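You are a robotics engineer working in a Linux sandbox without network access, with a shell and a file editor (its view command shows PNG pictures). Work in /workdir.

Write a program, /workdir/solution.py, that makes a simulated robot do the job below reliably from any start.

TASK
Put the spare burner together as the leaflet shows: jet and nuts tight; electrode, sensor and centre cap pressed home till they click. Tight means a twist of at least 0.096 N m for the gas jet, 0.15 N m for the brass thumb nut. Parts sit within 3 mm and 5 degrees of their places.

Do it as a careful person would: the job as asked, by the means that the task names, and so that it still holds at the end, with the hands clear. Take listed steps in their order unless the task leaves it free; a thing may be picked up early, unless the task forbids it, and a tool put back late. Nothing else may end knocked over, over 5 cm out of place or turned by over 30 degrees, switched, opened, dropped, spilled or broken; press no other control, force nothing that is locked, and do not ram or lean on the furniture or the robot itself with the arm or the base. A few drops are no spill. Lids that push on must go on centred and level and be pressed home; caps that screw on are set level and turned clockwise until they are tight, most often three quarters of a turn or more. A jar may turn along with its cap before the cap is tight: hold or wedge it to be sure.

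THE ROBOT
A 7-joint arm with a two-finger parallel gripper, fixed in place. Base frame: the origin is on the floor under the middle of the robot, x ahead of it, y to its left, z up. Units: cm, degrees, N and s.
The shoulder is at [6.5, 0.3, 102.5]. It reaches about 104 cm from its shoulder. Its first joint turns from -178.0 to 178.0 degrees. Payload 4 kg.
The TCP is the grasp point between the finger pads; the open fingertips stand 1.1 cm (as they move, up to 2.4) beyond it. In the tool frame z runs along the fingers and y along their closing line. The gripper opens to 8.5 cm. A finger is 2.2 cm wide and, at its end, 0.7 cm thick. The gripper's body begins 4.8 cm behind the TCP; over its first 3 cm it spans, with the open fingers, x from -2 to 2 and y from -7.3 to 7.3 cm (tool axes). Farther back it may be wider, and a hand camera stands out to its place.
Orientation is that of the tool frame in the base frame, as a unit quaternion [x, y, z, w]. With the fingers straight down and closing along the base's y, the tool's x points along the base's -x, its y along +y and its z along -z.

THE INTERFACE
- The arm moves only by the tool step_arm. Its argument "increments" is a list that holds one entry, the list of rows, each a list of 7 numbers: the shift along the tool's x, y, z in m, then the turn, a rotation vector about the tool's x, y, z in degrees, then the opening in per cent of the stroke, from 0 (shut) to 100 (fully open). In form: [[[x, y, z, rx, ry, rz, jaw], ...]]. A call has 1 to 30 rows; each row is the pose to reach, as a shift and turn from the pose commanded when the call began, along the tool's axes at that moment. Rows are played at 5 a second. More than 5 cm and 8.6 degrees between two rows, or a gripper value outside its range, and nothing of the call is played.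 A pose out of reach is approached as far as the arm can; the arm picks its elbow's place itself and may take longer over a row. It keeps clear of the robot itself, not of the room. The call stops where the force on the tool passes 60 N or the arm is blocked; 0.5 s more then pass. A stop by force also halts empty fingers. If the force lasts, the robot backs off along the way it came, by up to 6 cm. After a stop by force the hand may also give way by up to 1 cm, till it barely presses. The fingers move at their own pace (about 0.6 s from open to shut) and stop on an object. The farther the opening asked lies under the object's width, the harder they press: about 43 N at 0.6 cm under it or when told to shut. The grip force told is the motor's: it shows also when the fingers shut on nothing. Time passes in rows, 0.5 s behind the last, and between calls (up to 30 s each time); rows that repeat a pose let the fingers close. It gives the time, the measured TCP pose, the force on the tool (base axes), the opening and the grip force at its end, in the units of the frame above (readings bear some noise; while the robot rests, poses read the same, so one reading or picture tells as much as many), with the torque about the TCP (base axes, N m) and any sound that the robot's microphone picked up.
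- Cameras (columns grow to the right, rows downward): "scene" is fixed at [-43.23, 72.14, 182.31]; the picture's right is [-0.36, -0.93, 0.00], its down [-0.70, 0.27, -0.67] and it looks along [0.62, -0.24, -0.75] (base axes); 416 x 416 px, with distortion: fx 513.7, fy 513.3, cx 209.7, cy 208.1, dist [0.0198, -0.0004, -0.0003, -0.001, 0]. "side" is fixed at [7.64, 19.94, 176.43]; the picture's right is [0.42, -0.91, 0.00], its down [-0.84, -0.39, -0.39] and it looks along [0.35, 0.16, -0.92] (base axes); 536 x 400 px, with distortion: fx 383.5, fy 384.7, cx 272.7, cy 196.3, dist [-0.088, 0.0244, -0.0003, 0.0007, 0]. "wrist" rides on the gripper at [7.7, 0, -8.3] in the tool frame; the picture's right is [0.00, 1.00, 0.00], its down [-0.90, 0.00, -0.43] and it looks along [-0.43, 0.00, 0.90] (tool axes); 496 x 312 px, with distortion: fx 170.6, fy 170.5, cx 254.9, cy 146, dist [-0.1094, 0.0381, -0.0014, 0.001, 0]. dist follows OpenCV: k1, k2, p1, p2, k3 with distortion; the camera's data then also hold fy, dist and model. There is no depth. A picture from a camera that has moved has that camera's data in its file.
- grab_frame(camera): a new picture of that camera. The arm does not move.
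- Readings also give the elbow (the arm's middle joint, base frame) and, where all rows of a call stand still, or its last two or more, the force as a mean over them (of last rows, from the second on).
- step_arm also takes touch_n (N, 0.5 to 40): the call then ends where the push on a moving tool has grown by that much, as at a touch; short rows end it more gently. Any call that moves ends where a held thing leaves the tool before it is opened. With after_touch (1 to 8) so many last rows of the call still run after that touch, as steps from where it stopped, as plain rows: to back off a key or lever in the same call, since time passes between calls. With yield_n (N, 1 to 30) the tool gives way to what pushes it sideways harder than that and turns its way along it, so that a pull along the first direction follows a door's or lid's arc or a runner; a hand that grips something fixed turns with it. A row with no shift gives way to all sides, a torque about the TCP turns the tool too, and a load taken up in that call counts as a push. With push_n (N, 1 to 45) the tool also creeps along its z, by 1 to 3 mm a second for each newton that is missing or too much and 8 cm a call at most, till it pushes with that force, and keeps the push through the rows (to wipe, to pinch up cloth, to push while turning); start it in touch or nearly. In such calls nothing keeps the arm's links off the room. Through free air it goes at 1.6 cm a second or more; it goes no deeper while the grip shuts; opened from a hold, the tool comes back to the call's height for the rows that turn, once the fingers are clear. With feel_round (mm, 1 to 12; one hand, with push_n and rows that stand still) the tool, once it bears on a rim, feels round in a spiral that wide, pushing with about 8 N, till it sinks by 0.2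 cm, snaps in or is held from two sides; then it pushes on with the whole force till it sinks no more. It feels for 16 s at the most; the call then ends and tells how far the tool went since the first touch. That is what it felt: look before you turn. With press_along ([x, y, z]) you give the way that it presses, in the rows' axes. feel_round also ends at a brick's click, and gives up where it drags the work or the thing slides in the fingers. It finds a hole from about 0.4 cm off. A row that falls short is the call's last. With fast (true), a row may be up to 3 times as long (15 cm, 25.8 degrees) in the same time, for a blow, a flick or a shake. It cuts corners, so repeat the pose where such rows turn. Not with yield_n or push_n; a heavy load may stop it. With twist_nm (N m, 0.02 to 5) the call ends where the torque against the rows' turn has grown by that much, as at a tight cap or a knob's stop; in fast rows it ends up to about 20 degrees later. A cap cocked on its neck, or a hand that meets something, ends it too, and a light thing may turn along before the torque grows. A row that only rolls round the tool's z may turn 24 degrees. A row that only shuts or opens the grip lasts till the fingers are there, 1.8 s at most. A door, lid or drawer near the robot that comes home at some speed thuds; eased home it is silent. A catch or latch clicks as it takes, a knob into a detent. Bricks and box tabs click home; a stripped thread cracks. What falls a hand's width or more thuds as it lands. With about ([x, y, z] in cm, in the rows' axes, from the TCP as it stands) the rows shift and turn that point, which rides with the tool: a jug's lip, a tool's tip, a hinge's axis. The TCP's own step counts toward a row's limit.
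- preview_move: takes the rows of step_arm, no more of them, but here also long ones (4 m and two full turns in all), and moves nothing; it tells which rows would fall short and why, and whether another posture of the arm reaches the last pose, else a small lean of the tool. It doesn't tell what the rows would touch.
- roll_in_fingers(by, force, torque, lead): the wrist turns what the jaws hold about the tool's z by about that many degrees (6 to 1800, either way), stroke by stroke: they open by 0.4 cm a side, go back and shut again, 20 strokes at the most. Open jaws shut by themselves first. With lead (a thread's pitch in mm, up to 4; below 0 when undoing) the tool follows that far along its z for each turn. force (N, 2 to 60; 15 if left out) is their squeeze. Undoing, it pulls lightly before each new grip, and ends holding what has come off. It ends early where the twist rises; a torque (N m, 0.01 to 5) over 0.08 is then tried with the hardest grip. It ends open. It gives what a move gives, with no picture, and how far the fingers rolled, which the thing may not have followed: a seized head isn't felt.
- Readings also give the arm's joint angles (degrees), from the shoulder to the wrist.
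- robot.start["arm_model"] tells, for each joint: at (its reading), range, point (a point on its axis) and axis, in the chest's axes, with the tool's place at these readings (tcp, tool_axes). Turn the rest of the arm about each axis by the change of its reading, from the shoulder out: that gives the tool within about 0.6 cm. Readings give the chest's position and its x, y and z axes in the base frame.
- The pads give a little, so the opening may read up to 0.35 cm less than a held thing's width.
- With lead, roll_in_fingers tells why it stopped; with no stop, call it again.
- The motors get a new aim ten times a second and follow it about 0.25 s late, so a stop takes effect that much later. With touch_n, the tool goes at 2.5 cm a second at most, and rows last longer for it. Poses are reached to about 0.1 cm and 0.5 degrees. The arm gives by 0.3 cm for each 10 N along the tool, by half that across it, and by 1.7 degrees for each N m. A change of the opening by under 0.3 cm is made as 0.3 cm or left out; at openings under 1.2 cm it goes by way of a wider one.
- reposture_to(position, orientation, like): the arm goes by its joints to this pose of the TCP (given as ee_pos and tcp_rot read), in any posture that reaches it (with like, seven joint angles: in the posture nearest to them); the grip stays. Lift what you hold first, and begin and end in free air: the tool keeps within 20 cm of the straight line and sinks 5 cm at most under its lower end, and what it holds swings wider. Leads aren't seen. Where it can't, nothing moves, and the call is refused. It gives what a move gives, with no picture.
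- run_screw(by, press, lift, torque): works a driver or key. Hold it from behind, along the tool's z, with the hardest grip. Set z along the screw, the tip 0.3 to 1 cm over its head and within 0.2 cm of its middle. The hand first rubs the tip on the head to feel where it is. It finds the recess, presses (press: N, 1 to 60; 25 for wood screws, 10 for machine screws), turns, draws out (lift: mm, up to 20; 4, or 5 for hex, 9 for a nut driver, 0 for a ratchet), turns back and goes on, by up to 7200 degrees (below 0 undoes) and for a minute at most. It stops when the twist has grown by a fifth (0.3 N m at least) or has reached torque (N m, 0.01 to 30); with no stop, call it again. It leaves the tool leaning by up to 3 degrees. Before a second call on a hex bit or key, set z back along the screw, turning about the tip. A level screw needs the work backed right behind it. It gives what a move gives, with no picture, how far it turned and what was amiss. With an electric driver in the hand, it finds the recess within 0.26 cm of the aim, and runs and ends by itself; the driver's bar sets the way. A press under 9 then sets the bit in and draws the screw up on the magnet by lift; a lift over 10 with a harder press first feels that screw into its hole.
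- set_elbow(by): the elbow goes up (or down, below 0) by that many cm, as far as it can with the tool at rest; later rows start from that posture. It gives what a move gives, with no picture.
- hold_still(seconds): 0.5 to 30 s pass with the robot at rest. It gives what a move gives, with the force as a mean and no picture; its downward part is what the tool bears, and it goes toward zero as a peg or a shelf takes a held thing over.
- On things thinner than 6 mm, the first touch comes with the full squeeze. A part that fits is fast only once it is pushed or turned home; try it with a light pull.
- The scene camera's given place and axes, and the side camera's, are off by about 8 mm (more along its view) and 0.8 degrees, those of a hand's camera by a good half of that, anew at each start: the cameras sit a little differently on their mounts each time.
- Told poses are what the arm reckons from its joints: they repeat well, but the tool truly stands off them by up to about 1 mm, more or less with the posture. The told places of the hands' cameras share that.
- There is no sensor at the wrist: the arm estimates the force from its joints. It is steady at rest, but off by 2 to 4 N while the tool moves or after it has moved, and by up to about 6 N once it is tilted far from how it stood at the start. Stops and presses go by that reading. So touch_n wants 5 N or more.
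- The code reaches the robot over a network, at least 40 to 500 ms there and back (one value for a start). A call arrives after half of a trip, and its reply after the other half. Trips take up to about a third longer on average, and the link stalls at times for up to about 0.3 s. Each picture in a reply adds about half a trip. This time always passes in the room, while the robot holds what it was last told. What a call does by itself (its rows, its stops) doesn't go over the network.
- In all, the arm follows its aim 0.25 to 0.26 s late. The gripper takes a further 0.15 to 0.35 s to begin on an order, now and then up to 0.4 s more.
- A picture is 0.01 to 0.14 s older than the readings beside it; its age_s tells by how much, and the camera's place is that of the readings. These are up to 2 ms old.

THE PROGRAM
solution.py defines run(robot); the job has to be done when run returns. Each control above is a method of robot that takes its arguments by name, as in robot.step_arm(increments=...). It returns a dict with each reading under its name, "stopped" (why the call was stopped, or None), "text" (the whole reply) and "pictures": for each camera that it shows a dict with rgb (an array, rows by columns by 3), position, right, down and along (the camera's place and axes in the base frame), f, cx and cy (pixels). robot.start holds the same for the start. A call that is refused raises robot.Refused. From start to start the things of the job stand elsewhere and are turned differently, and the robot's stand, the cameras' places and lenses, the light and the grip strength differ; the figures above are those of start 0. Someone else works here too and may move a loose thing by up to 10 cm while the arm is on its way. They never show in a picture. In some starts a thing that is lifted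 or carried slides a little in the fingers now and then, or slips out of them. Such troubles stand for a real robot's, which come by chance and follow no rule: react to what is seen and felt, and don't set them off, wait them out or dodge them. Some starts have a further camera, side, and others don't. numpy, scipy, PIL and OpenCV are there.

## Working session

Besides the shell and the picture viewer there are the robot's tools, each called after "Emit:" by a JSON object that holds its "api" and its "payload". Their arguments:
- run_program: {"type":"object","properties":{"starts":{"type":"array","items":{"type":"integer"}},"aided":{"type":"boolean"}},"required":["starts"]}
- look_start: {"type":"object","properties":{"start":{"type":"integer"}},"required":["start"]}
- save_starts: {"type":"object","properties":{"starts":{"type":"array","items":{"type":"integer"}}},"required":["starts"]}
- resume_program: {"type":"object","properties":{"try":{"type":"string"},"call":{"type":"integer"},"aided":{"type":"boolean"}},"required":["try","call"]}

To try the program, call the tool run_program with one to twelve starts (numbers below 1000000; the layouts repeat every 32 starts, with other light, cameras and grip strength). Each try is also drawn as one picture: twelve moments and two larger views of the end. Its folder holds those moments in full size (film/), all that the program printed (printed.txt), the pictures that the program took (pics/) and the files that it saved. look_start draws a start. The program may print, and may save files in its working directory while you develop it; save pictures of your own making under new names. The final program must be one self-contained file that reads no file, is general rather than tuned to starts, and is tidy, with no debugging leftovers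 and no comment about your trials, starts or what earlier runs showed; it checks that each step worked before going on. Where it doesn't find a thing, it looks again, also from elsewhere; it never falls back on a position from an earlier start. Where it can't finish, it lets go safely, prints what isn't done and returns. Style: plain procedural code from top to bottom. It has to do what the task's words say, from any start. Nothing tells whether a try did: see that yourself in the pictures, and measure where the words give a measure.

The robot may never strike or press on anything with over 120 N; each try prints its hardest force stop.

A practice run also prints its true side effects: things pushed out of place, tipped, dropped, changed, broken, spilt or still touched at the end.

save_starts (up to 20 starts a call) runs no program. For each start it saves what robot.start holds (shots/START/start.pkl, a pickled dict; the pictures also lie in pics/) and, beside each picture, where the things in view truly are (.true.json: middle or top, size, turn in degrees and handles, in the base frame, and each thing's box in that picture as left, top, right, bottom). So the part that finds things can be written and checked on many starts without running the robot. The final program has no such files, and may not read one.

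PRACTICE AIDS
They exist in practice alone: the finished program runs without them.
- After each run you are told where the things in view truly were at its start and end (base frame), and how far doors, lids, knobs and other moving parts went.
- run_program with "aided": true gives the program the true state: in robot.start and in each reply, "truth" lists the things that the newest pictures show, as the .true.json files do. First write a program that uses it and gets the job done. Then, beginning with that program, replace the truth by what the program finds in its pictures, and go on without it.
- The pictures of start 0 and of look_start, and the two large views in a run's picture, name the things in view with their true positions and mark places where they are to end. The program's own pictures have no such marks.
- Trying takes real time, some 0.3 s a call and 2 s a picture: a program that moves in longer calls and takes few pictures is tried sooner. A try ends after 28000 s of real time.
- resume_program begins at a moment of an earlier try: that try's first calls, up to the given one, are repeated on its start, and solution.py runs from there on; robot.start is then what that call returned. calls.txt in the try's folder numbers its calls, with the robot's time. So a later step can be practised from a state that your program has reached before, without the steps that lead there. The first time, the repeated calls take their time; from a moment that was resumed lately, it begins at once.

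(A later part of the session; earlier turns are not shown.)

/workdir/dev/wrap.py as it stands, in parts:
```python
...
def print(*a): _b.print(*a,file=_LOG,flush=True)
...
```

```bash
cd /workdir; grep -n -E "roll_in" runs/034_start103/calls.txt; sed -n 300,420p runs/034_start103/calls.txt | tr '\n' ';'; ls runs/034_start103/pics | sed -n 150,240p | tr '\n' ' '
```

```text
111:111 191.1 s roll_in_fingers
112:112 216.1 s roll_in_fingers
319:319 485.9 s roll_in_fingers
320:320 556.8 s roll_in_fingers
321:321 596.6 s roll_in_fingers
300 407.4 s step_arm;301 408.2 s step_arm;302 409.0 s step_arm;303 409.7 s step_arm;304 410.5 s step_arm;305 411.2 s step_arm;306 412.0 s step_arm;307 412.9 s step_arm;308 413.6 s step_arm;309 414.4 s step_arm;310 415.2 s step_arm;311 415.9 s step_arm;312 416.7 s step_arm;313 418.1 s step_arm;314 419.2 s step_arm;315 420.0 s step_arm;316 420.8 s step_arm;317 422.3 s step_arm;318 423.3 s step_arm;319 485.9 s roll_in_fingers;320 556.8 s roll_in_fingers;321 596.6 s roll_in_fingers;322 597.5 s step_arm;323 598.7 s step_arm;324 598.8 s grab_frame;325 599.7 s step_arm;326 603.9 s step_arm;327 605.2 s set_elbow;328 606.0 s step_arm;329 606.0 s grab_frame;330 607.5 s step_arm;331 608.7 s step_arm;332 608.7 s grab_frame;333 610.6 s step_arm;334 611.5 s step_arm;335 612.7 s step_arm;336 613.9 s step_arm;337 615.0 s step_arm;338 619.6 s step_arm;339 620.8 s set_elbow;340 621.6 s step_arm;341 621.6 s grab_frame;342 623.5 s step_arm;343 624.3 s set_elbow;344 625.1 s step_arm;345 625.1 s grab_frame;346 627.0 s step_arm;347 627.9 s set_elbow;348 628.6 s step_arm;349 628.7 s grab_frame;350 630.5 s step_arm;351 631.4 s set_elbow;352 632.1 s step_arm;353 632.2 s grab_frame;354 637.4 s step_arm;355 638.7 s step_arm;356 639.4 s step_arm;357 639.5 s grab_frame;358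 641.2 s step_arm;359 641.9 s step_arm;360 642.0 s grab_frame;361 643.9 s step_arm;362 644.6 s step_arm;363 644.7 s grab_frame;364 646.5 s step_arm;365 647.3 s step_arm;366 647.4 s grab_frame;367 649.0 s step_arm;368 649.8 s step_arm;369 649.8 s grab_frame;370 651.6 s step_arm;371 652.4 s step_arm;372 652.5 s grab_frame;373 655.7 s step_arm;374 656.6 s step_arm;375 656.7 s grab_frame;376 658.1 s step_arm;377 658.9 s step_arm;378 659.0 s grab_frame;379 676.8 s step_arm;380 678.3 s set_elbow;381 679.1 s step_arm;382 679.2 s grab_frame;383 680.2 s step_arm;384 683.2 s step_arm;385 684.0 s step_arm;386 684.0 s grab_frame;387 684.9 s step_arm;388 688.5 s step_arm;389 689.4 s step_arm;390 689.4 s grab_frame;391 690.3 s step_arm;392 692.7 s step_arm;393 693.8 s set_elbow;394 694.5 s step_arm;395 694.6 s grab_frame;396 696.3 s step_arm;397 701.3 s step_arm;398 703.5 s step_arm;399 704.6 s set_elbow;400 705.4 s step_arm;401 705.5 s grab_frame;402 707.3 s step_arm;403 708.2 s set_elbow;404 708.9 s step_arm;405 709.0 s grab_frame;406 710.8 s step_arm;407 712.3 s set_elbow;408 713.0 s step_arm;409 713.1 s grab_frame;410 714.9 s step_arm;411 715.7 s step_arm;412 715.7 s grab_frame;413 721.0 s step_arm;414 722.1 s step_arm;415 723.9 s set_elbow;416 724.7 s step_arm;417 724.7 s grab_frame;418 726.6 s step_arm;419 727.4 s step_arm;420 727.4 s grab_frame;1200_wrist.png 1204_wrist.json 1204_wrist.png 1208_wrist.json 1208_wrist.png 1212_wrist.json 1212_wrist.png 1216_wrist.json 1216_wrist.png 1219_wrist.json 1219_wrist.png 1223_wrist.json 1223_wrist.png 1227_wrist.json 1227_wrist.png 1231_wrist.json 1231_wrist.png 1234_wrist.json 1234_wrist.png 1237_wrist.json 1237_wrist.png 1240_wrist.json 1240_wrist.png 1244_wrist.json 1244_wrist.png 1248_wrist.json 1248_wrist.png 1253_wrist.json 1253_wrist.png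 1258_wrist.json 1258_wrist.png 1264_wrist.json 1264_wrist.png 1268_wrist.json 1268_wrist.png 1271_wrist.json 1271_wrist.png 1274_wrist.json 1274_wrist.png 1278_wrist.json 1278_wrist.png 1281_wrist.json 1281_wrist.png 1285_wrist.json 1285_wrist.png 1288_wrist.json 1288_wrist.png 1291_wrist.json 1291_wrist.png 1294_wrist.json 1294_wrist.png 1298_wrist.json 1298_wrist.png 1301_wrist.json 1301_wrist.png 137_wrist.json 137_wrist.png 142_wrist.json 142_wrist.png 146_wrist.json 146_wrist.png 149_wrist.json 149_wrist.png 157_wrist.json 157_wrist.png 176_wrist.json 176_wrist.png 180_wrist.json 180_wrist.png 183_wrist.json 183_wrist.png 191_wrist.json 191_wrist.png 227_wrist.json 227_wrist.png 230_wrist.json 230_wrist.png 238_wrist.json 238_wrist.png 279_wrist.json 279_wrist.png 283_wrist.json 283_wrist.png 290_wrist.json 290_wrist.png 313_wrist.json 313_wrist.png 317_wrist.json 317_wrist.png 322_wrist.json 322_wrist.png 
```

```bash
cd /workdir; cat src/40_parts.py src/50_grip.py
```

```text
# ---------------------------------------------------------------- finding the parts

def tint(views, thing):
    """How well the colour at the thing's place suits it; 1 at best."""
    radius, height, (low, high) = COLOURS[thing["name"]]
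    ring = thing["foot"] + circle(radius, height)[:, :3] @ thing["frame"].T
    light = np.vstack([light[seen] for light, seen in (colours(cam, ring[None]) for cam in views)])
    if len(light) == 0:
        return 0.0
    red, green, blue = np.median(light, 0) - S["grey"]
    colour = np.array([red - green, green - blue, (red + green + blue) / 3])
    off = np.linalg.norm(colour - np.clip(colour, low, high))
    return float(np.exp(-(off / 0.25) ** 2))


def standing(name):
    """The part as it is laid out, over the origin."""
    return [upright(name, at((0, 0), 0.6), floor=HOLDER_TOP) if name in PROBES else upright(name, at((0, 0), 0))]


def fallen(name, tilts, step):
    """The part over the origin, tipped by each of the tilts toward every so many degrees round."""
    ways = []
    for tilt in tilts:
        for angle in np.arange(0.0, 360.0, 360 if tilt == 180 else step):
            thing = {**upright(name, (0, 0, 0)), "frame": turn(angle * UP) @ turn([0, tilt, 0])}
            foot = at(-middle_of(thing), -skin_of(thing)[:, 2].min())
            ways += [{**thing, "foot": foot + rest * UP} for rest in (0, HOLDER_TOP)[:1 + (name in PROBES)]]
    return ways


def expected(thing):
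    """How much a sighting counts: more if it is near the place where that part was lost."""
    place = S["lost at"].get(thing["name"])
    return 1.0 if place is None else 1 + 0.6 * np.exp(-(gap(middle_of(thing), place) / 10) ** 2)


def scan(views, ways, tiles, weight=1.0):
    """The likeliest sightings of a part that rests in one of these ways on one of these 4 cm tiles."""
    amounts, found = lattice((2, 0.25), (2, 0.25)).reshape(-1, 2), []
    slide = np.hstack([level(S["pan"][2] + np.array([0, 90])), np.zeros((2, 3))])
    for tile in tiles:
        near = [cam for cam in sorted(views, key=lambda cam: gap(cam["origin"], tile))
                if colours(cam, tile[None, None] + UP)[1].all()][:4]
        for way in ways if len(near) > 1 else []:
            things = moved([way], np.append(tile - BENCH * UP, np.zeros(3)))
            scores = support(near, things, slide, amounts)
            if scores.max() > 0.15:
                things = moved(things, amounts[scores.argmax()] @ slide)
                found.append((scores.max() * (0.2 + tint(near, things[0])) * expected(things[0]), things, near))
    sightings = []
    for _, things, near in sorted(found, key=lambda f: -f[0])[:10 + len(ways)]:
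        thing = align(near, things, SLIDE, (0.24, 0.08), (0.24, 0.08))[0]
        if all(gap(middle_of(thing), place) > 1.5 for name, place in S["false leads"] if name == thing["name"]):
            score = weight * support(near, [thing])[0] * tint(near, thing) * expected(thing)
            sightings.append({**thing, "score": score})
    return sightings


def scan_fallen(views, name, bench, pan):
    """Sightings of a part that lies on the bench or in the pan or, which is less likely, leans on the burner."""
    step = 15 if SHAPES[name]["height"] > 3 else 30
    lying, leaning = (fallen(name, tilts.get(name, ()), step) for tilts in (TIPS, LEANS))
    rim = [tile for tile in bench if gap(tile, S["pan"]) < PAN_RADIUS + SHAPES[name]["radius"] + 2]
    outside = scan(views, lying, bench) + scan(views, leaning, rim, 0.75)
    inside = scan(views, lying + standing(name) * (name not in PROBES), pan) + scan(views, leaning, pan, 0.75)
    return outside + [thing for thing in inside if gap(middle_of(thing), S["pan"]) < PAN_RADIUS - 1
                      and all(gap(middle_of(thing), piece["foot"]) > 1.2 for piece in pan_pieces(S["pan"]))]


def sort_out(sightings, wanted):
    """Keep the best sightings that don't overlap, as many of each part as are wanted."""
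    kept = []
    for thing in sorted(sightings, key=lambda t: -t["score"]):
        room = all(gap(middle_of(thing), middle_of(other)) + 0.4
                   > SHAPES[thing["name"]]["radius"] + SHAPES[other["name"]]["radius"] for other in kept)
        names = [other["name"] for other in kept]
        if thing["score"] > 0.2 and room and names.count(thing["name"]) < wanted.count(thing["name"]):
            kept.append(thing)
    return kept


def survey():
    """Look over the bench from two sides and list the parts that are still loose.

    If the next part has gone astray, it is also sought in the pan and fallen over.
    """
    wanted = [step[0] for step in STEPS if step not in S["done"]]
    astray, shift = wanted[0] in S["astray"], (0, 4, -4)[S["surveys"] % 3]
    S["surveys"] += 1
    stations = [(-10 + shift, left + shift, 18, -90) for left in (-16, -2, 12, 26)]
    stations += [(shift / 2, left + shift, 18, 90) for left in (22, 8, -6, -20)]
    stations += [(-4, -8, 11, 90), (0, 3, 11, 90), (-5, 0, 11, 0), (-13, 0, 11, 0)] * astray
    views = [look_from(on_pan(out, left, height), S["pan"][2] + heading) for out, left, height, heading in stations]
    pan_has_moved(min(views, key=lambda cam: gap(cam["origin"], S["pan"])), 0)
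    for cam in views:
        for thing in fitted_parts():
            blank_out(cam, thing)

    places = lattice((32, 4), (36, 4)).reshape(-1, 2)
    bench = [on_pan(out, left, 0) for out, left in places
             if np.hypot(out, left) > 9 and out < (29 if left < -2 else 13)]
    sightings = [thing for name in dict.fromkeys(wanted) for thing in scan(views, standing(name), bench)]
    if astray:
        pan = [on_pan(out, left, PAN_FLOOR) for out, left in places if np.hypot(out, left) < 12]
        sightings += scan_fallen(views, wanted[0], bench, pan)
    S["loose"] = sort_out(sightings, wanted)

    probes = [thing["foot"] for thing in S["loose"] if thing["floor"] == HOLDER_TOP]
    if len(probes) == 2 and gap(*probes) < 7:
        along = unit(probes[1] - probes[0])
        S["clutter"] = list(at(np.mean(probes, 0), HOLDER_TOP)
                            + lattice((5.5, 1.1), (2.2, 1.1)).reshape(-1, 2) @ [along, np.cross(UP, along)])


def measure(cam, thing):
    """The exact place and turn of a standing part, from a picture taken straight above it."""
    things = refine([cam], align([cam], [thing], SLIDE, (1.2, 0.08), (1.2, 0.08)), SLIDE)
    if thing["name"] not in DETAILS:
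        return things[0]
    spin = np.append(np.zeros(3), thing["frame"][:, 2])
    things = max((moved(with_details(things[0]), angle * spin) for angle in range(DETAILS[thing["name"]][1])),
                 key=lambda things: support([cam], things[1:])[0])
    return refine([cam], things, SLIDE_AND_TURN)[0]


def propped_up(views, things):
    """Let things rise and lean, as they do where one side of them rests on something."""
    ranges = np.array([(0.6, 0.3), (0.6, 0.3), (1.2, 0.3), (12, 4), (12, 4)])
    for scale in (1.0, 0.4):
        things = align(views, things, np.eye(5, 6), *scale * ranges)
    return refine(views, things, np.eye(5, 6))


def end_shade(views, middle, facing):
    """How bright the darker part of a round end is, in the pictures that face it."""
    across = unit(np.cross(UP, facing))
    disc = middle + 0.7 * circle(1, 0)[:, :2] @ [across, np.cross(facing, across)]
    light = [light[seen] for cam in views if unit(cam["origin"] - middle) @ facing > 0.25
             for light, seen in [colours(cam, disc[None])] if seen.any()]
    return np.percentile(np.vstack(light).mean(1), 30) if light else S["grey"].mean()


def resting(views, thing):
    """How a part that may have fallen over rests, from pictures taken all round it."""
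    def merit(things):
        # The cap's outline is much alike both ways up; the hollow in its underside tells.
        hollow = support(views, [{**things[0], "name": "hollow"}])[0] if name == CAP else 0
        return support(views, things)[0] + 0.6 * hollow + 0.08 * (abs(tilt_of(things[0]) - 90) < 60)

    name, place = thing["name"], middle_of(thing)
    shift = np.array([*place[:2], PAN_FLOOR * (gap(place, S["pan"]) < PAN_RADIUS), 0, 0, 0])
    ways = [align(views, moved([way], shift), SLIDE, (2.1, 0.15), (2.1, 0.15))
            for way in standing(name) + fallen(name, TIPS.get(name, ()) + LEANS.get(name, ()), 12)]
    ways = [refine(views, things, SLIDE_AND_TURN) for things in sorted(ways, key=merit)[-6:]]
    thing = max(ways, key=merit)[0]
    if name in LEANS:
        propped = max((propped_up(views, things) for things in ways), key=merit)
        thing = propped[0] if merit(propped) > merit([thing]) + 0.06 else thing
    if name == GUARD and not foot_down(thing):
        # Its outline is the same both ways round; the foot is the open, dark end.
        axis = thing["frame"][:, 2]
        top = thing["foot"] + SHAPES[name]["height"] * axis
        if end_shade(views, top, axis) < end_shade(views, thing["foot"], -axis):
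            thing = {**thing, "foot": top, "frame": thing["frame"] * [-1, 1, -1]}
    return thing


# ---------------------------------------------------------------- choosing poses for the hand

def obstacles(leave_out=None):
    """Points on everything that the hand has to keep clear of."""
    things = pan_pieces(S["pan"]) + fitted_parts() + [thing for thing in S["loose"] if thing is not leave_out]
    leaflet = [on_pan(11.5 + height / 2, left, height) for height in range(0, 28, 2) for left in range(-8, 43, 2)]
    column = [at(SHOULDER, height) + point for height in range(0, 30, 3) for point in circle(8, 0)[::2, :3]]
    return np.vstack([skin_of(thing) for thing in things] + leaflet + column + S["clutter"])


def crowding(pose, opening, points):
    """How hemmed in the hand is at this pose: 0 with room all round, over 10 where it would strike."""
    boxes = np.vstack([hand_boxes(opening), [[[2, -4, -12], [10, 4, -6.3]], [[-4.6, -4.6, -36], [4.6, 4.6, -12]]]])
    local = (points[np.linalg.norm(points - pose[:3], axis=1) < 38] - pose[:3]) @ tool_axes(*pose[3:])
    local = local[np.abs(local[:, :2]).max(1) < 12, None]
    room = np.linalg.norm(np.maximum(np.maximum(boxes[:, 0] - local, local - boxes[:, 1]), 0), axis=2).min(1)
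    return float((np.maximum(1.5 - room, 0) ** 2).sum() / 40 + 10 * (room < 0.12).any())


def best_pose(options, opening, points):
    """The best of some (pose, cost) options that the arm reaches, also when lifted; with its cost."""
    best = (None, np.inf)
    for pose, cost in options:
        pose = np.array([*pose[:3], outward(pose) + wrap(pose[3] - outward(pose)), pose[4]])
        cost += abs(pose[3] - outward(pose) - 30) / 600 + abs(pose[3] - S["pose"][3]) / 600
        if cost < best[1] and reachable(pose) and reachable(np.array([*at(pose, 13), *pose[3:]])):
            cost += crowding(pose, opening, points)
            best = min(best, (pose, cost), key=lambda option: option[1])
    return best


def grip_pose(thing, heading, pitch, grip, width):
    """The pose at which the pads' ends lie on the part, grip cm from its foot."""
    axes, tip = tool_axes(heading, pitch), fingertip(width)
    tcp = thing["foot"] + (grip + 0.5) * thing["frame"][:, 2] - axes @ [-0.4 * np.clip(pitch / 20, -1, 1), 0, tip - 0.5]
    lowest = skin_of(thing)[:, 2].min() + (grip if foot_down(thing) else 0.15)
    tcp[2] = max(tcp[2], lowest - tip * axes[2, 2] + 1.1 * abs(axes[2, 0]))
    return np.array([*tcp, heading, pitch])


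def choose_grip(thing, grip, width):
    """A pose for gripping a part, and its cost: along its axis if that reaches, else so that it can be righted."""
    name, (across, _, axis) = thing["name"], thing["frame"].T
    headings = heading_of(across) + 90 + np.arange(0, 360, 60 if name == JET else 15)
    if foot_down(thing):
        ahead, aside = (np.degrees(np.arcsin(level(headings + side) @ axis)) for side in (0, 90))
        costs = abs(aside) / 3 + (name == RING) * abs(wrap(headings - headings[0], 180)) / 150
        ways = [(heading, lean - slant, cost + abs(lean) / 8) for lean in (0, 10, 20, -10, 30, -20, 40, -30)
                for heading, slant, cost in zip(headings, ahead, costs)]
        ways = [way for way in ways if -40 < way[1] < 60]
    elif tilt_of(thing) > 150:
        ways = [(heading, pitch, cost) for pitch, cost in ((-30, 0), (-20, 2), (0, 5)) for heading in headings]
    else:
        along = heading_of(axis)
        ways = [(along, -30, 0), (along, -20, 1), (along + 180, 60, 1.5)]
        ways += [(along + back, pitch, 5 + abs(pitch) / 30) for back in (0, 180) for pitch in (0, 20, -20)]
    options = [(grip_pose(thing, heading, pitch, grip, width), cost) for heading, pitch, cost in ways]
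    return best_pose(options, width + 1.5, obstacles(thing))


def choose_grip_by_ends(thing):
    """The same, and the width, for a part that lies so that the fingers can't get at its sides."""
    skin, middle, along = skin_of(thing), middle_of(thing), heading_of(thing["frame"][:, 2])
    length, options = np.ptp(skin @ level(along)), []
    for pitch in (0, 15, 30):
        forward, down, _ = level(90.0 - pitch)
        over = skin[:, 2].min() + 0.15 + fingertip(length) * down + 1.1 * forward - middle[2]
        options += [([*(middle + over * UP + (off - over * forward / down) * level(heading)), heading, pitch],
                     abs(off) + pitch / 10) for heading in (along + 90, along - 90) for off in (0, 0.6, -0.6)]
    return *best_pose(options, length + 1.5, obstacles(thing)), length


def pose_over(place, heading):
    """A pose that puts the hand camera straight over a place, or as nearly as the arm gets."""
    options = []
    for pitch in (0, 10, 20, 30):
        for change in sorted(range(-150, 181, 30), key=abs):
            eye = tool_axes(heading + change, pitch) @ CAMERA_ON_TOOL
            pose = np.array([*at(place - eye, 11), outward(place) + wrap(heading + change - outward(place)), pitch])
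            near = within_reach(pose + [0, 0, 2, 0, 0]) - [0, 0, 2, 0, 0]
            options.append((near, pitch / 20 + abs(change) / 40 + gap(near, pose)))
    return best_pose(options, 5, obstacles())[0]


def hover_over(thing, pose):
    """A grip's pose, raised till the fingertips are clear of the thing."""
    axes = tool_axes(*pose[3:])
    tips = pose[2] + 2.45 * axes[2, 2] - 1.1 * abs(axes[2, 0])
    return pose + [0, 0, max(skin_of(thing)[:, 2].max() + 1.0 - tips, 1.0), 0, 0]


# ---------------------------------------------------------------- picking up and carrying

def holding():
    return S["held"] is not None and abs(S["reading"]["opening"] - S["held"]["width"]) < 0.45


def held_part(pose=None):
    """The held part in the room: as it is now, or with the hand at a pose."""
    tcp, axes = measured() if pose is None else (pose[:3], tool_axes(*pose[3:]))
    return {**S["held"], "foot": tcp + axes @ S["held"]["foot"], "frame": axes @ S["held"]["frame"]}


def close_on(thing, pose, width):
    """Go down round a part from over it, and grip it; True if the fingers found it there."""
    opening = S["opening"]
    if descend(pose):
        set_fingers(0)
        tcp, axes = measured()
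        centring = (middle_of(thing) - tcp) @ axes * [0, 1, 0]
        S["held"] = {"name": thing["name"], "foot": (thing["foot"] - tcp) @ axes - centring,
                     "frame": axes.T @ thing["frame"], "floor": -1.0, "width": width}
        if holding():
            return True
        S["held"] = None
        set_fingers(opening)
    else:
        S["clutter"] += [carried([0, side * (opening / 2 + 0.35), fingertip(opening)]) for side in (1, -1)]
    move(hover_over(thing, S["pose"]), pace=1.5)
    return False


def look_round(place):
    """Slanting pictures of a place from four sides, as far as the hand has room."""
    views, points = [], obstacles()
    for side in outward(place) + np.array([-130, -45, 45, 130]):
        options = [([*at(place + off * level(side + change), 9.5), side + change, pitch],
                    abs(change) / 50 + (7 - off) / 4 + pitch / 8)
                   for pitch in (0, 15, 30) for change in (0, 20, -20) for off in (7, 3, -1, -5)]
        pose, cost = best_pose(options, STROKE, points)
        if cost < 5 and travel(pose, STROKE):
            views.append(look())
    return views


def pick_up(thing):
    """Measure a part from close by, look once more just before the grip, and take hold of it."""
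    name, lead, views, width = thing["name"], middle_of(thing), [], PARTS[thing["name"]]["width"]
    if name in S["astray"]:
        views = look_round(lead)
        thing.update(resting(views, thing) if views else {})
    stands = foot_down(thing)
    grip = PARTS[name].get("lift" if stands else "grip", PARTS[name]["grip"])
    pose, cost = choose_grip(thing, grip, width)
    if cost > 10 and 70 < tilt_of(thing) < 150:
        pose, cost, width = min((pose, cost, width), choose_grip_by_ends(thing), key=lambda option: option[1])
    opening = min(width + 1.5, STROKE)
    lookout = pose_over(middle_of(thing), pose[3]) if stands and pose is not None else None
    if lookout is not None:
        travel(lookout, opening)
        views = [look()]
        thing.update(measure(views[0], thing))
        pose = choose_grip(thing, grip, width)[0]
    if pose is None or support(views, [thing])[0] < (0.28 if stands else 0.21):
        S["false leads"].append((name, lead))
        return False
    if not travel(hover_over(thing, pose), opening):
        return False
    views.append(look())
    if support(views[-1:], [thing], SLIDE, lattice((0.2, 0.05), (0.2, 0.05)).reshape(-1, 2)).max() < 0.15:
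        return False
    if stands:
        thing.update(refine(views, with_details(thing), SLIDE_AND_TURN if name in DETAILS else SLIDE)[0])
        pose = grip_pose(thing, *pose[3:], grip, width)
    return close_on(thing, pose, width)


def righting_pitch():
    """The tool's pitch at which the held part stands upright; out of range if it is held by its ends."""
    axis = S["held"]["frame"][:, 2]
    return float(np.degrees(np.arctan2(axis[0], -axis[2]))) if abs(axis[1]) < 0.5 else 180.0


def pose_for(foot, heading, pitch):
    """The pose that puts the held part's foot there."""
    return np.array([*(foot - tool_axes(heading, pitch) @ S["held"]["foot"]), heading, pitch])


def hang(pitch):
    """How far the held part or the fingers reach under the TCP at this pitch."""
    tip = fingertip(S["held"]["width"])
    return float(-(np.vstack([skin_of(S["held"]), [1.1, 0, tip], [-1.1, 0, tip]]) @ tool_axes(0, pitch)[2]).min())


def carry_over(pose):
    """Lift the held part clear of everything and bring it over a pose; True if it is still held."""
    things = pan_pieces(S["pan"]) + fitted_parts() + S["loose"]
    clear = max(skin_of(thing)[:, 2].max() for thing in things) - BENCH + 1.3
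    height = clear + max(hang(pitch) for pitch in np.linspace(S["pose"][4], pose[4], 5))
    for _ in range(2):
        if S["pose"][2] < BENCH + height - 2.5:
            move(S["pose"][:3] + 2 * UP, pace=1.0)
        if not holding() or travel(np.array([*at(pose, height), *pose[3:]]), height=height):
            break
    return holding()


def note_slide(cam):
    """Correct the hold by a picture, in case the part has slid or turned between the fingers."""
    motions = np.array([SHIFT_X, SHIFT_Y, SHIFT_Z, TURN_Z])
    things = align([cam], with_details(held_part()), motions, (0.3, 0.15), (0.3, 0.15), (1.0, 0.1), (5, 1))
    things = refine([cam], things, motions)
    if support([cam], things)[0] > 0.35:
        tcp, axes = measured()
        S["held"].update(foot=(things[0]["foot"] - tcp) @ axes, frame=axes.T @ things[0]["frame"])


def let_go():
    """Open the fingers and rise clear of the part that they held."""
    thing, S["held"] = held_part(), None
    set_fingers(min(thing["width"] + 1.5, STROKE))
    move(hover_over(thing, S["pose"]), pace=1.0)
    return thing


def set_down():
    """Put the held part on a free spot of the bench: on its foot if it can be, or else so that it can be righted."""
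    name, axis = S["held"]["name"], S["held"]["frame"][:, 2]
    pitch = np.clip(righting_pitch(), -30, 60)
    stands = abs(righting_pitch() - pitch) < STEADY.get(name, 0)
    if not stands:
        pitch = min(range(-30, 61, 2), key=lambda pitch: abs(tool_axes(0, pitch)[2] @ axis) + abs(pitch) / 1000)
    spots = [on_pan(0, 0, 0) + (PAN_RADIUS + distance + 4 * (name == RING)) * level(S["pan"][2] + angle)
             for angle in range(70, 291, 20) for distance in (5.5, 9)]
    points, options = obstacles(), []
    for spot in [spot for spot in spots if (spot - on_pan(0, 0, 0)) @ level(S["pan"][2]) > -14]:
        room = np.hypot(*(points - spot)[:, :2].T).min() - (9 if name == RING else 3)
        for side in range(-135, 136, 45):
            pose = pose_for(spot, outward(spot) + side, pitch)
            pose[2] = BENCH + hang(pitch)
            cost = max(3 - room, 0) + gap(spot, S["pose"]) / 30 + abs(abs(side) - 90) / 60
            if not stands:
                cost += min(choose_grip(held_part(pose), PARTS[name]["grip"], PARTS[name]["width"])[1], 9)
            options.append((pose, cost))
    pose = best_pose(options, S["held"]["width"] + 1.5, points)[0]
    if pose is None:
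        pose = np.array([*at(S["pose"], hang(S["pose"][4])), *S["pose"][3:]])
    if carry_over(pose):
        descend(pose + [0, 0, 1.5, 0, 0], pace=1.0)
        S["idle force"] = S["reading"]["ft_force"][2]
        sink(np.zeros(3), pose[:3] - 0.1 * UP, 5)
        S["loose"].insert(0, let_go())
    S["held"] = None
```

```bash
cd /workdir; python3 - <<'E'
import glob,re,cv2,numpy as np
fs=sorted(glob.glob('runs/034_start103/pics/*_wrist.png'),key=lambda f:int(re.findall(r'/(\d+)_',f)[-1]))
ids=[int(re.findall(r'/(\d+)_',f)[-1]) for f in fs]
print(ids[:130])
sel=[f for f,i in zip(fs,ids) if 355<=i<=440][:20]
ims=[]
for f in sel:
    im=cv2.imread(f); cv2.putText(im,f.split('/')[-1],(5,20),0,0.7,(0,255,255),2); ims.append(im)
while len(ims)%4: ims.append(np.zeros_like(ims[0]))
cv2.imwrite('dev/v.png',np.vstack([np.hstack(ims[i:i+4]) for i in range(0,len(ims),4)]))
E
```

```text
[0, 2, 6, 10, 14, 17, 22, 27, 33, 36, 40, 43, 47, 50, 56, 61, 64, 68, 72, 75, 84, 137, 142, 146, 149, 157, 176, 180, 183, 191, 227, 230, 238, 279, 283, 290, 313, 317, 322, 329, 361, 366, 369, 378, 382, 387, 391, 395, 398, 401, 404, 407, 410, 413, 416, 421, 425, 429, 434, 440, 444, 449, 452, 457, 460, 463, 466, 469, 472, 476, 479, 484, 488, 492, 497, 503, 507, 511, 515, 520, 523, 527, 531, 534, 537, 540, 543, 547, 552, 557, 562, 568, 572, 575, 578, 582, 586, 589, 592, 595, 598, 601, 604, 609, 613, 616, 619, 625, 629, 632, 635, 638, 641, 644, 647, 651, 655, 661, 666, 672, 676, 680, 684, 688, 691, 695, 699, 702, 705, 709]
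```

View /workdir/dev/v.png

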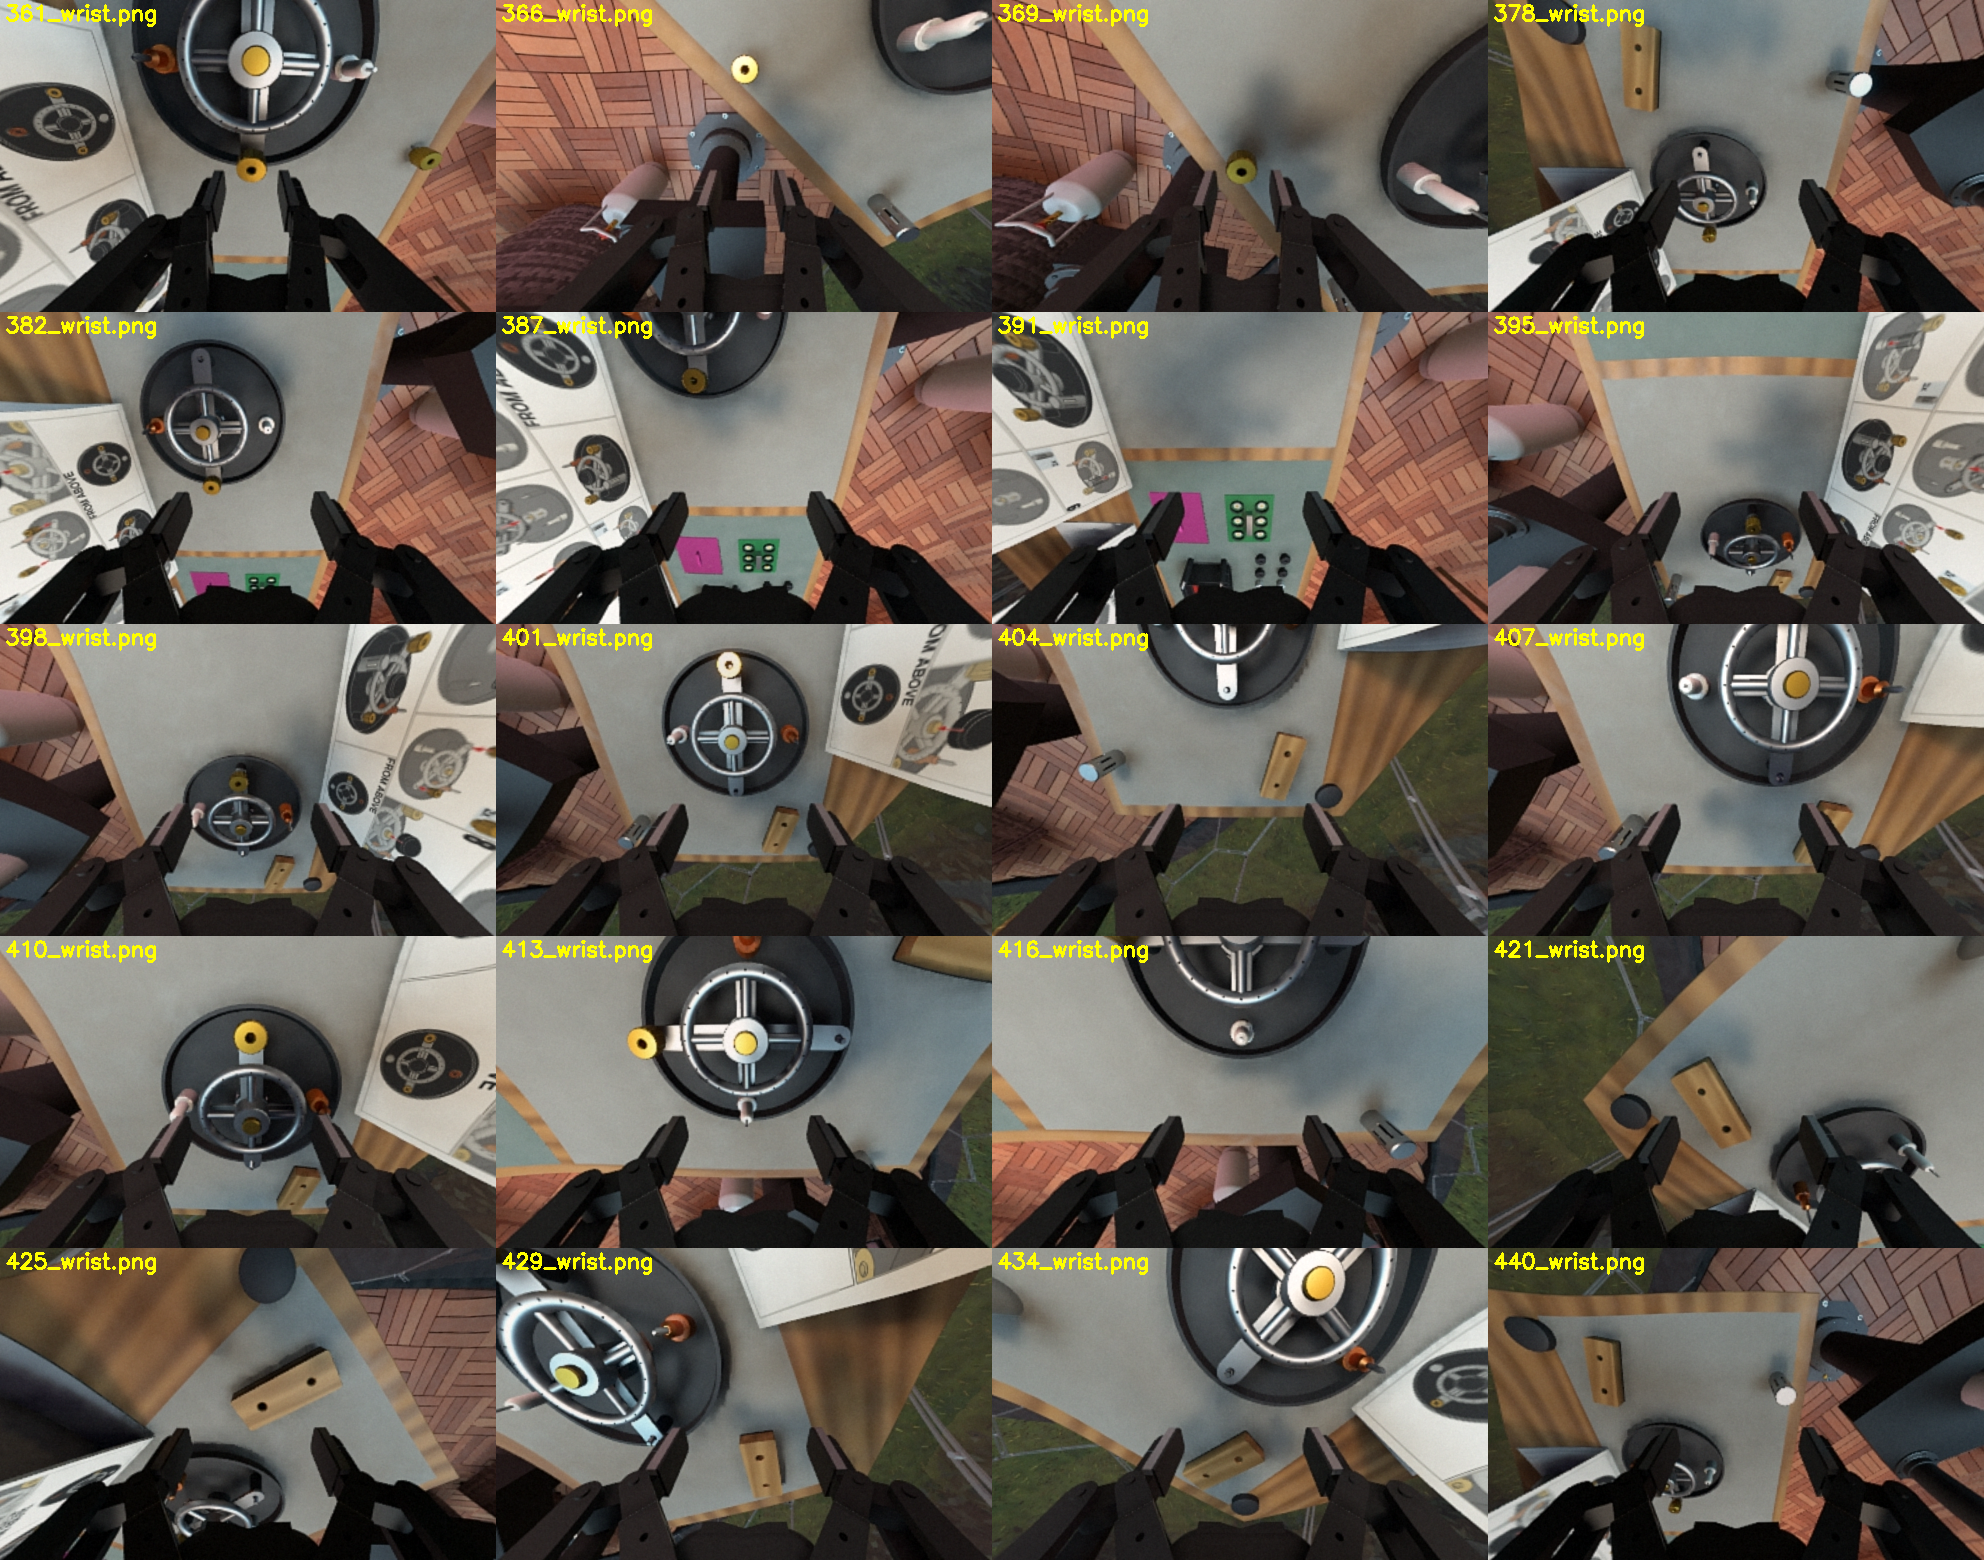

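```bash
cd /workdir; cp solution.py dev/final_034.py; cat > solution.py <<'E'
def run(robot):
    print(robot.start["text"])
    for t in robot.start.get("truth", []):
        print(t)
    for cam in ("wrist", "scene"):
        r = robot.grab_frame(camera=cam)
        for t in r.get("truth", []):
            if "nut" in str(t):
                print(cam, t)
E
```

```text
(no output)
```

Emit:
{"api": "resume_program", "payload": {"try": "034_start103", "call": 337, "aided": true}}

```text
start 103: the program ran to its end; ended at 615 s after 2 calls; force stops 0; side effects: none; picture: runs/035_start103/film.png
truly, at the start (base frame, cm): air sleeve middle [47.3, 29.7, 75.4], turned 134.0 degrees; burner ring middle [20.0, 68.5, 75.5], turned 44.0 degrees; spark guard middle [33.5, 26.5, 77.1], turned 43.0 degrees; gas jet middle [10.8, 52.4, 74.9], turned -18.0 degrees; centre cap middle [65.2, 47.5, 74.7], turned -13.0 degrees; spark electrode middle [52.9, 47.4, 77.0], turned -58.0 degrees; flame sensor middle [55.9, 42.7, 77.1], turned -58.0 degrees; brass thumb nut middle [13.2, 45.1, 75.1], turned -159.0 degrees; brass thumb nut middle [16.4, 52.1, 75.1], turned -158.0 degrees; burner pan middle [34.7, 53.4, 76.5], turned -45.0 degrees
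truly, at the end (base frame, cm): air sleeve middle [34.7, 53.5, 76.3], turned 128.0 degrees; burner ring middle [34.7, 53.6, 79.3], turned -45.0 degrees; spark guard middle [33.5, 26.5, 77.1], turned 43.0 degrees; gas jet middle [34.7, 53.5, 76.4], turned -45.0 degrees; centre cap middle [65.2, 47.5, 74.7], turned -13.0 degrees; spark electrode middle [29.2, 48.0, 78.0], turned -57.0 degrees; flame sensor middle [40.3, 59.0, 78.1], turned -42.0 degrees; brass thumb nut middle [29.0, 59.3, 79.2], turned -155.0 degrees; burner pan middle [34.7, 53.5, 76.5], turned -45.0 degrees; lamp board middle [-4.5, 81.3, 74.8], turned -45.0 degrees; probe holder middle [54.4, 45.0, 75.0], turned -58.0 degrees
time_s: 615.0
ee_pos: [13.37, 45.11, 92.07]
tcp_rot: [0.609, 0.793, 0.0, -0.001]
ft_force: [1.8, 0.5, -2.6]
wrist_torque: [0.03, 0.45, -0.22]
opening: 0.0
gripper_force: 28.5
joint angles: [72.2, 27.9, -12.3, 95.0, 6.6, 57.7, 18.3]
elbow: [12.49, 18.5, 139.7]
joints allow a turn about the tool's z of: [140.0, -210.0]
chest position: [0.0, -0.01, 102.47]
chest axes: [[1.0, 0.0, 0.0], [0.0, 1.0, 0.0], [0.0, 0.0, 1.0]]
heard: thud
{'name': 'air sleeve', 'centre': [34.7, 53.5, 76.3], 'size': [3.8, 3.8, 2.8], 'yaw': 128.0, 'tilt': 0, 'foot_top_z': [74.9, 77.7]}
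{'name': 'burner ring', 'centre': [34.7, 53.6, 79.3], 'size': [18.8, 11.7, 3.1], 'yaw': -45.0, 'tilt': 0, 'foot_top_z': [77.7, 80.8]}
{'name': 'spark guard', 'centre': [33.5, 26.5, 77.1], 'size': [2.9, 2.9, 6.2], 'yaw': 43.0, 'tilt': 0, 'foot_top_z': [74.0, 80.2]}
{'name': 'gas jet', 'centre': [34.7, 53.5, 76.4], 'size': [2.1, 2.4, 1.8], 'yaw': -45.0, 'tilt': 0, 'foot_top_z': [75.5, 77.3]}
{'name': 'centre cap', 'centre': [65.2, 47.5, 74.7], 'size': [4.8, 4.8, 1.4], 'yaw': -13.0, 'tilt': 0, 'foot_top_z': [74.0, 75.4]}
{'name': 'spark electrode', 'centre': [29.2, 48.0, 78.0], 'size': [1.3, 1.3, 4.9], 'yaw': -57.0, 'tilt': 0, 'foot_top_z': [75.5, 80.4]}
{'name': 'flame sensor', 'centre': [40.3, 59.0, 78.1], 'size': [1.3, 1.3, 5.1], 'yaw': -42.0, 'tilt': 0, 'foot_top_z': [75.5, 80.6]}
{'name': 'brass thumb nut', 'centre': [-14.3, 11.8, 5.8], 'size': [2.5, 2.5, 2.2], 'yaw': -152.0, 'tilt': 90, 'foot_top_z': [4.1, 7.4]}
{'name': 'brass thumb nut', 'centre': [29.0, 59.3, 79.2], 'size': [2.5, 2.5, 2.2], 'yaw': -155.0, 'tilt': 0, 'foot_top_z': [78.1, 80.3]}
{'name': 'burner pan', 'centre': [34.7, 53.5, 76.5], 'size': [21.2, 21.2, 5.0], 'yaw': -45.0, 'tilt': 0, 'foot_top_z': [74.0, 79.0]}
{'name': 'lamp board', 'centre': [-4.5, 81.3, 74.8], 'size': [13.5, 9.5, 1.7], 'yaw': -45.0, 'tilt': 0, 'foot_top_z': [74.0, 75.7]}
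{'name': 'probe holder', 'centre': [54.4, 45.0, 75.0], 'size': [11.0, 4.4, 2.0], 'yaw': -58.0, 'tilt': 0, 'foot_top_z': [74.0, 76.0]}
wrist {'name': 'brass thumb nut', 'centre': [-14.3, 11.8, 5.8], 'size': [2.5, 2.5, 2.2], 'yaw': -152.0, 'tilt': 90, 'foot_top_z': [4.1, 7.4]}
wrist {'name': 'brass thumb nut', 'centre': [29.0, 59.3, 79.2], 'size': [2.5, 2.5, 2.2], 'yaw': -155.0, 'tilt': 0, 'foot_top_z': [78.1, 80.3]}
scene {'name': 'brass thumb nut', 'centre': [29.0, 59.3, 79.2], 'size': [2.5, 2.5, 2.2], 'yaw': -155.0, 'tilt': 0, 'foot_top_z': [78.1, 80.3]}
```

Emit:
{"api": "resume_program", "payload": {"try": "034_start103", "call": 336, "aided": true}}

```text
start 103: the program ran to its end; ended at 614 s after 2 calls; force stops 0; side effects: none; picture: runs/036_start103/film.png
truly, at the start (base frame, cm): air sleeve middle [47.3, 29.7, 75.4], turned 134.0 degrees; burner ring middle [20.0, 68.5, 75.5], turned 44.0 degrees; spark guard middle [33.5, 26.5, 77.1], turned 43.0 degrees; gas jet middle [10.8, 52.4, 74.9], turned -18.0 degrees; centre cap middle [65.2, 47.5, 74.7], turned -13.0 degrees; spark electrode middle [52.9, 47.4, 77.0], turned -58.0 degrees; flame sensor middle [55.9, 42.7, 77.1], turned -58.0 degrees; brass thumb nut middle [13.2, 45.1, 75.1], turned -159.0 degrees; brass thumb nut middle [16.4, 52.1, 75.1], turned -158.0 degrees; burner pan middle [34.7, 53.4, 76.5], turned -45.0 degrees
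truly, at the end (base frame, cm): air sleeve middle [34.7, 53.5, 76.3], turned 128.0 degrees; burner ring middle [34.7, 53.6, 79.3], turned -45.0 degrees; spark guard middle [33.5, 26.5, 77.1], turned 43.0 degrees; gas jet middle [34.7, 53.5, 76.4], turned -45.0 degrees; centre cap middle [65.2, 47.5, 74.7], turned -13.0 degrees; spark electrode middle [29.2, 48.0, 78.0], turned -57.0 degrees; flame sensor middle [40.3, 59.0, 78.1], turned -42.0 degrees; brass thumb nut middle [29.0, 59.3, 79.2], turned -155.0 degrees; burner pan middle [34.7, 53.5, 76.5], turned -45.0 degrees; lamp board middle [-4.5, 81.3, 74.8], turned -45.0 degrees; probe holder middle [54.4, 45.0, 75.0], turned -58.0 degrees; burner leaflet middle [38.9, 83.0, 87.3], turned -45.0 degrees
.0]
chest position: [0.0, -0.01, 102.47]
chest axes: [[1.0, 0.0, 0.0], [0.0, 1.0, 0.0], [0.0, 0.0, 1.0]]
stopped in row 3: the held thing left the tool; the commanded pose is now the measured one
{'name': 'air sleeve', 'centre': [34.7, 53.5, 76.3], 'size': [3.8, 3.8, 2.8], 'yaw': 128.0, 'tilt': 0, 'foot_top_z': [74.9, 77.7]}
{'name': 'burner ring', 'centre': [34.7, 53.6, 79.3], 'size': [18.8, 11.7, 3.1], 'yaw': -45.0, 'tilt': 0, 'foot_top_z': [77.7, 80.8]}
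{'name': 'spark guard', 'centre': [33.5, 26.5, 77.1], 'size': [2.9, 2.9, 6.2], 'yaw': 43.0, 'tilt': 0, 'foot_top_z': [74.0, 80.2]}
{'name': 'gas jet', 'centre': [34.7, 53.5, 76.4], 'size': [2.1, 2.4, 1.8], 'yaw': -45.0, 'tilt': 0, 'foot_top_z': [75.5, 77.3]}
{'name': 'centre cap', 'centre': [65.2, 47.5, 74.7], 'size': [4.8, 4.8, 1.4], 'yaw': -13.0, 'tilt': 0, 'foot_top_z': [74.0, 75.4]}
{'name': 'spark electrode', 'centre': [29.2, 48.0, 78.0], 'size': [1.3, 1.3, 4.9], 'yaw': -57.0, 'tilt': 0, 'foot_top_z': [75.5, 80.4]}
{'name': 'flame sensor', 'centre': [40.3, 59.0, 78.1], 'size': [1.3, 1.3, 5.1], 'yaw': -42.0, 'tilt': 0, 'foot_top_z': [75.5, 80.6]}
{'name': 'brass thumb nut', 'centre': [6.3, 36.5, 38.8], 'size': [2.5, 2.5, 2.2], 'yaw': 104.0, 'tilt': 128, 'foot_top_z': [36.7, 40.8]}
{'name': 'brass thumb nut', 'centre': [29.0, 59.3, 79.2], 'size': [2.5, 2.5, 2.2], 'yaw': -155.0, 'tilt': 0, 'foot_top_z': [78.1, 80.3]}
{'name': 'burner pan', 'centre': [34.7, 53.5, 76.5], 'size': [21.2, 21.2, 5.0], 'yaw': -45.0, 'tilt': 0, 'foot_top_z': [74.0, 79.0]}
{'name': 'lamp board', 'centre': [-4.5, 81.3, 74.8], 'size': [13.5, 9.5, 1.7], 'yaw': -45.0, 'tilt': 0, 'foot_top_z': [74.0, 75.7]}
{'name': 'probe holder', 'centre': [54.4, 45.0, 75.0], 'size': [11.0, 4.4, 2.0], 'yaw': -58.0, 'tilt': 0, 'foot_top_z': [74.0, 76.0]}
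{'name': 'burner leaflet', 'centre': [38.9, 83.0, 87.3], 'size': [42.0, 19.3, 26.5], 'yaw': -45.0, 'tilt': 0, 'foot_top_z': [74.0, 100.5]}
wrist {'name': 'brass thumb nut', 'centre': [5.4, 35.7, 24.0], 'size': [2.5, 2.5, 2.2], 'yaw': 152.0, 'tilt': 55, 'foot_top_z': [21.9, 26.1]}
wrist {'name': 'brass thumb nut', 'centre': [29.0, 59.3, 79.2], 'size': [2.5, 2.5, 2.2], 'yaw': -155.0, 'tilt': 0, 'foot_top_z': [78.1, 80.3]}
scene {'name': 'brass thumb nut', 'centre': [3.6, 33.3, 4.8], 'size': [2.5, 2.5, 2.2], 'yaw': 131.0, 'tilt': 104, 'foot_top_z': [3.1, 6.6]}
scene {'name': 'brass thumb nut', 'centre': [29.0, 59.3, 79.2], 'size': [2.5, 2.5, 2.2], 'yaw': -155.0, 'tilt': 0, 'foot_top_z': [78.1, 80.3]}
```

Emit:
{"api": "resume_program", "payload": {"try": "034_start103", "call": 335, "aided": true}}

```text
start 103: the program ran to its end; ended at 613 s after 2 calls; force stops 0; side effects: wb nut is still touched; picture: runs/037_start103/film.png
truly, at the start (base frame, cm): air sleeve middle [47.3, 29.7, 75.4], turned 134.0 degrees; burner ring middle [20.0, 68.5, 75.5], turned 44.0 degrees; spark guard middle [33.5, 26.5, 77.1], turned 43.0 degrees; gas jet middle [10.8, 52.4, 74.9], turned -18.0 degrees; centre cap middle [65.2, 47.5, 74.7], turned -13.0 degrees; spark electrode middle [52.9, 47.4, 77.0], turned -58.0 degrees; flame sensor middle [55.9, 42.7, 77.1], turned -58.0 degrees; brass thumb nut middle [13.2, 45.1, 75.1], turned -159.0 degrees; brass thumb nut middle [16.4, 52.1, 75.1], turned -158.0 degrees; burner pan middle [34.7, 53.4, 76.5], turned -45.0 degrees
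truly, at the end (base frame, cm): air sleeve middle [34.7, 53.5, 76.3], turned 128.0 degrees; burner ring middle [34.7, 53.6, 79.3], turned -45.0 degrees; spark guard middle [33.5, 26.5, 77.1], turned 43.0 degrees; gas jet middle [34.7, 53.5, 76.4], turned -45.0 degrees; centre cap middle [65.2, 47.5, 74.7], turned -13.0 degrees; spark electrode middle [29.2, 48.0, 78.0], turned -57.0 degrees; flame sensor middle [40.3, 59.0, 78.1], turned -42.0 degrees; brass thumb nut middle [13.4, 45.2, 77.1], turned -159.0 degrees; brass thumb nut middle [29.0, 59.3, 79.2], turned -155.0 degrees; burner pan middle [34.7, 53.5, 76.5], turned -45.0 degrees; lamp board middle [-4.5, 81.3, 74.8], turned -45.0 degrees; probe holder middle [54.4, 45.0, 75.0], turned -58.0 degrees; burner leaflet middle [38.9, 83.0, 87.3], turned -45.0 degrees
.8]
elbow: [14.09, 25.8, 134.7]
joints allow a turn about the tool's z of: [250.0, -210.0]
chest position: [0.0, -0.01, 102.47]
chest axes: [[1.0, 0.0, 0.0], [0.0, 1.0, 0.0], [0.0, 0.0, 1.0]]
{'name': 'air sleeve', 'centre': [34.7, 53.5, 76.3], 'size': [3.8, 3.8, 2.8], 'yaw': 128.0, 'tilt': 0, 'foot_top_z': [74.9, 77.7]}
{'name': 'burner ring', 'centre': [34.7, 53.6, 79.3], 'size': [18.8, 11.7, 3.1], 'yaw': -45.0, 'tilt': 0, 'foot_top_z': [77.7, 80.8]}
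{'name': 'spark guard', 'centre': [33.5, 26.5, 77.1], 'size': [2.9, 2.9, 6.2], 'yaw': 43.0, 'tilt': 0, 'foot_top_z': [74.0, 80.2]}
{'name': 'gas jet', 'centre': [34.7, 53.5, 76.4], 'size': [2.1, 2.4, 1.8], 'yaw': -45.0, 'tilt': 0, 'foot_top_z': [75.5, 77.3]}
{'name': 'centre cap', 'centre': [65.2, 47.5, 74.7], 'size': [4.8, 4.8, 1.4], 'yaw': -13.0, 'tilt': 0, 'foot_top_z': [74.0, 75.4]}
{'name': 'spark electrode', 'centre': [29.2, 48.0, 78.0], 'size': [1.3, 1.3, 4.9], 'yaw': -57.0, 'tilt': 0, 'foot_top_z': [75.5, 80.4]}
{'name': 'flame sensor', 'centre': [40.3, 59.0, 78.1], 'size': [1.3, 1.3, 5.1], 'yaw': -42.0, 'tilt': 0, 'foot_top_z': [75.5, 80.6]}
{'name': 'brass thumb nut', 'centre': [13.4, 45.2, 77.1], 'size': [2.5, 2.5, 2.2], 'yaw': -159.0, 'tilt': 1, 'foot_top_z': [76.0, 78.2]}
{'name': 'brass thumb nut', 'centre': [29.0, 59.3, 79.2], 'size': [2.5, 2.5, 2.2], 'yaw': -155.0, 'tilt': 0, 'foot_top_z': [78.1, 80.3]}
{'name': 'burner pan', 'centre': [34.7, 53.5, 76.5], 'size': [21.2, 21.2, 5.0], 'yaw': -45.0, 'tilt': 0, 'foot_top_z': [74.0, 79.0]}
{'name': 'lamp board', 'centre': [-4.5, 81.3, 74.8], 'size': [13.5, 9.5, 1.7], 'yaw': -45.0, 'tilt': 0, 'foot_top_z': [74.0, 75.7]}
{'name': 'probe holder', 'centre': [54.4, 45.0, 75.0], 'size': [11.0, 4.4, 2.0], 'yaw': -58.0, 'tilt': 0, 'foot_top_z': [74.0, 76.0]}
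{'name': 'burner leaflet', 'centre': [38.9, 83.0, 87.3], 'size': [42.0, 19.3, 26.5], 'yaw': -45.0, 'tilt': 0, 'foot_top_z': [74.0, 100.5]}
wrist {'name': 'brass thumb nut', 'centre': [13.4, 45.2, 77.1], 'size': [2.5, 2.5, 2.2], 'yaw': -159.0, 'tilt': 1, 'foot_top_z': [76.0, 78.2]}
wrist {'name': 'brass thumb nut', 'centre': [29.0, 59.3, 79.2], 'size': [2.5, 2.5, 2.2], 'yaw': -155.0, 'tilt': 0, 'foot_top_z': [78.1, 80.3]}
scene {'name': 'brass thumb nut', 'centre': [13.4, 45.2, 77.1], 'size': [2.5, 2.5, 2.2], 'yaw': -159.0, 'tilt': 1, 'foot_top_z': [76.0, 78.2]}
scene {'name': 'brass thumb nut', 'centre': [29.0, 59.3, 79.2], 'size': [2.5, 2.5, 2.2], 'yaw': -155.0, 'tilt': 0, 'foot_top_z': [78.1, 80.3]}
```

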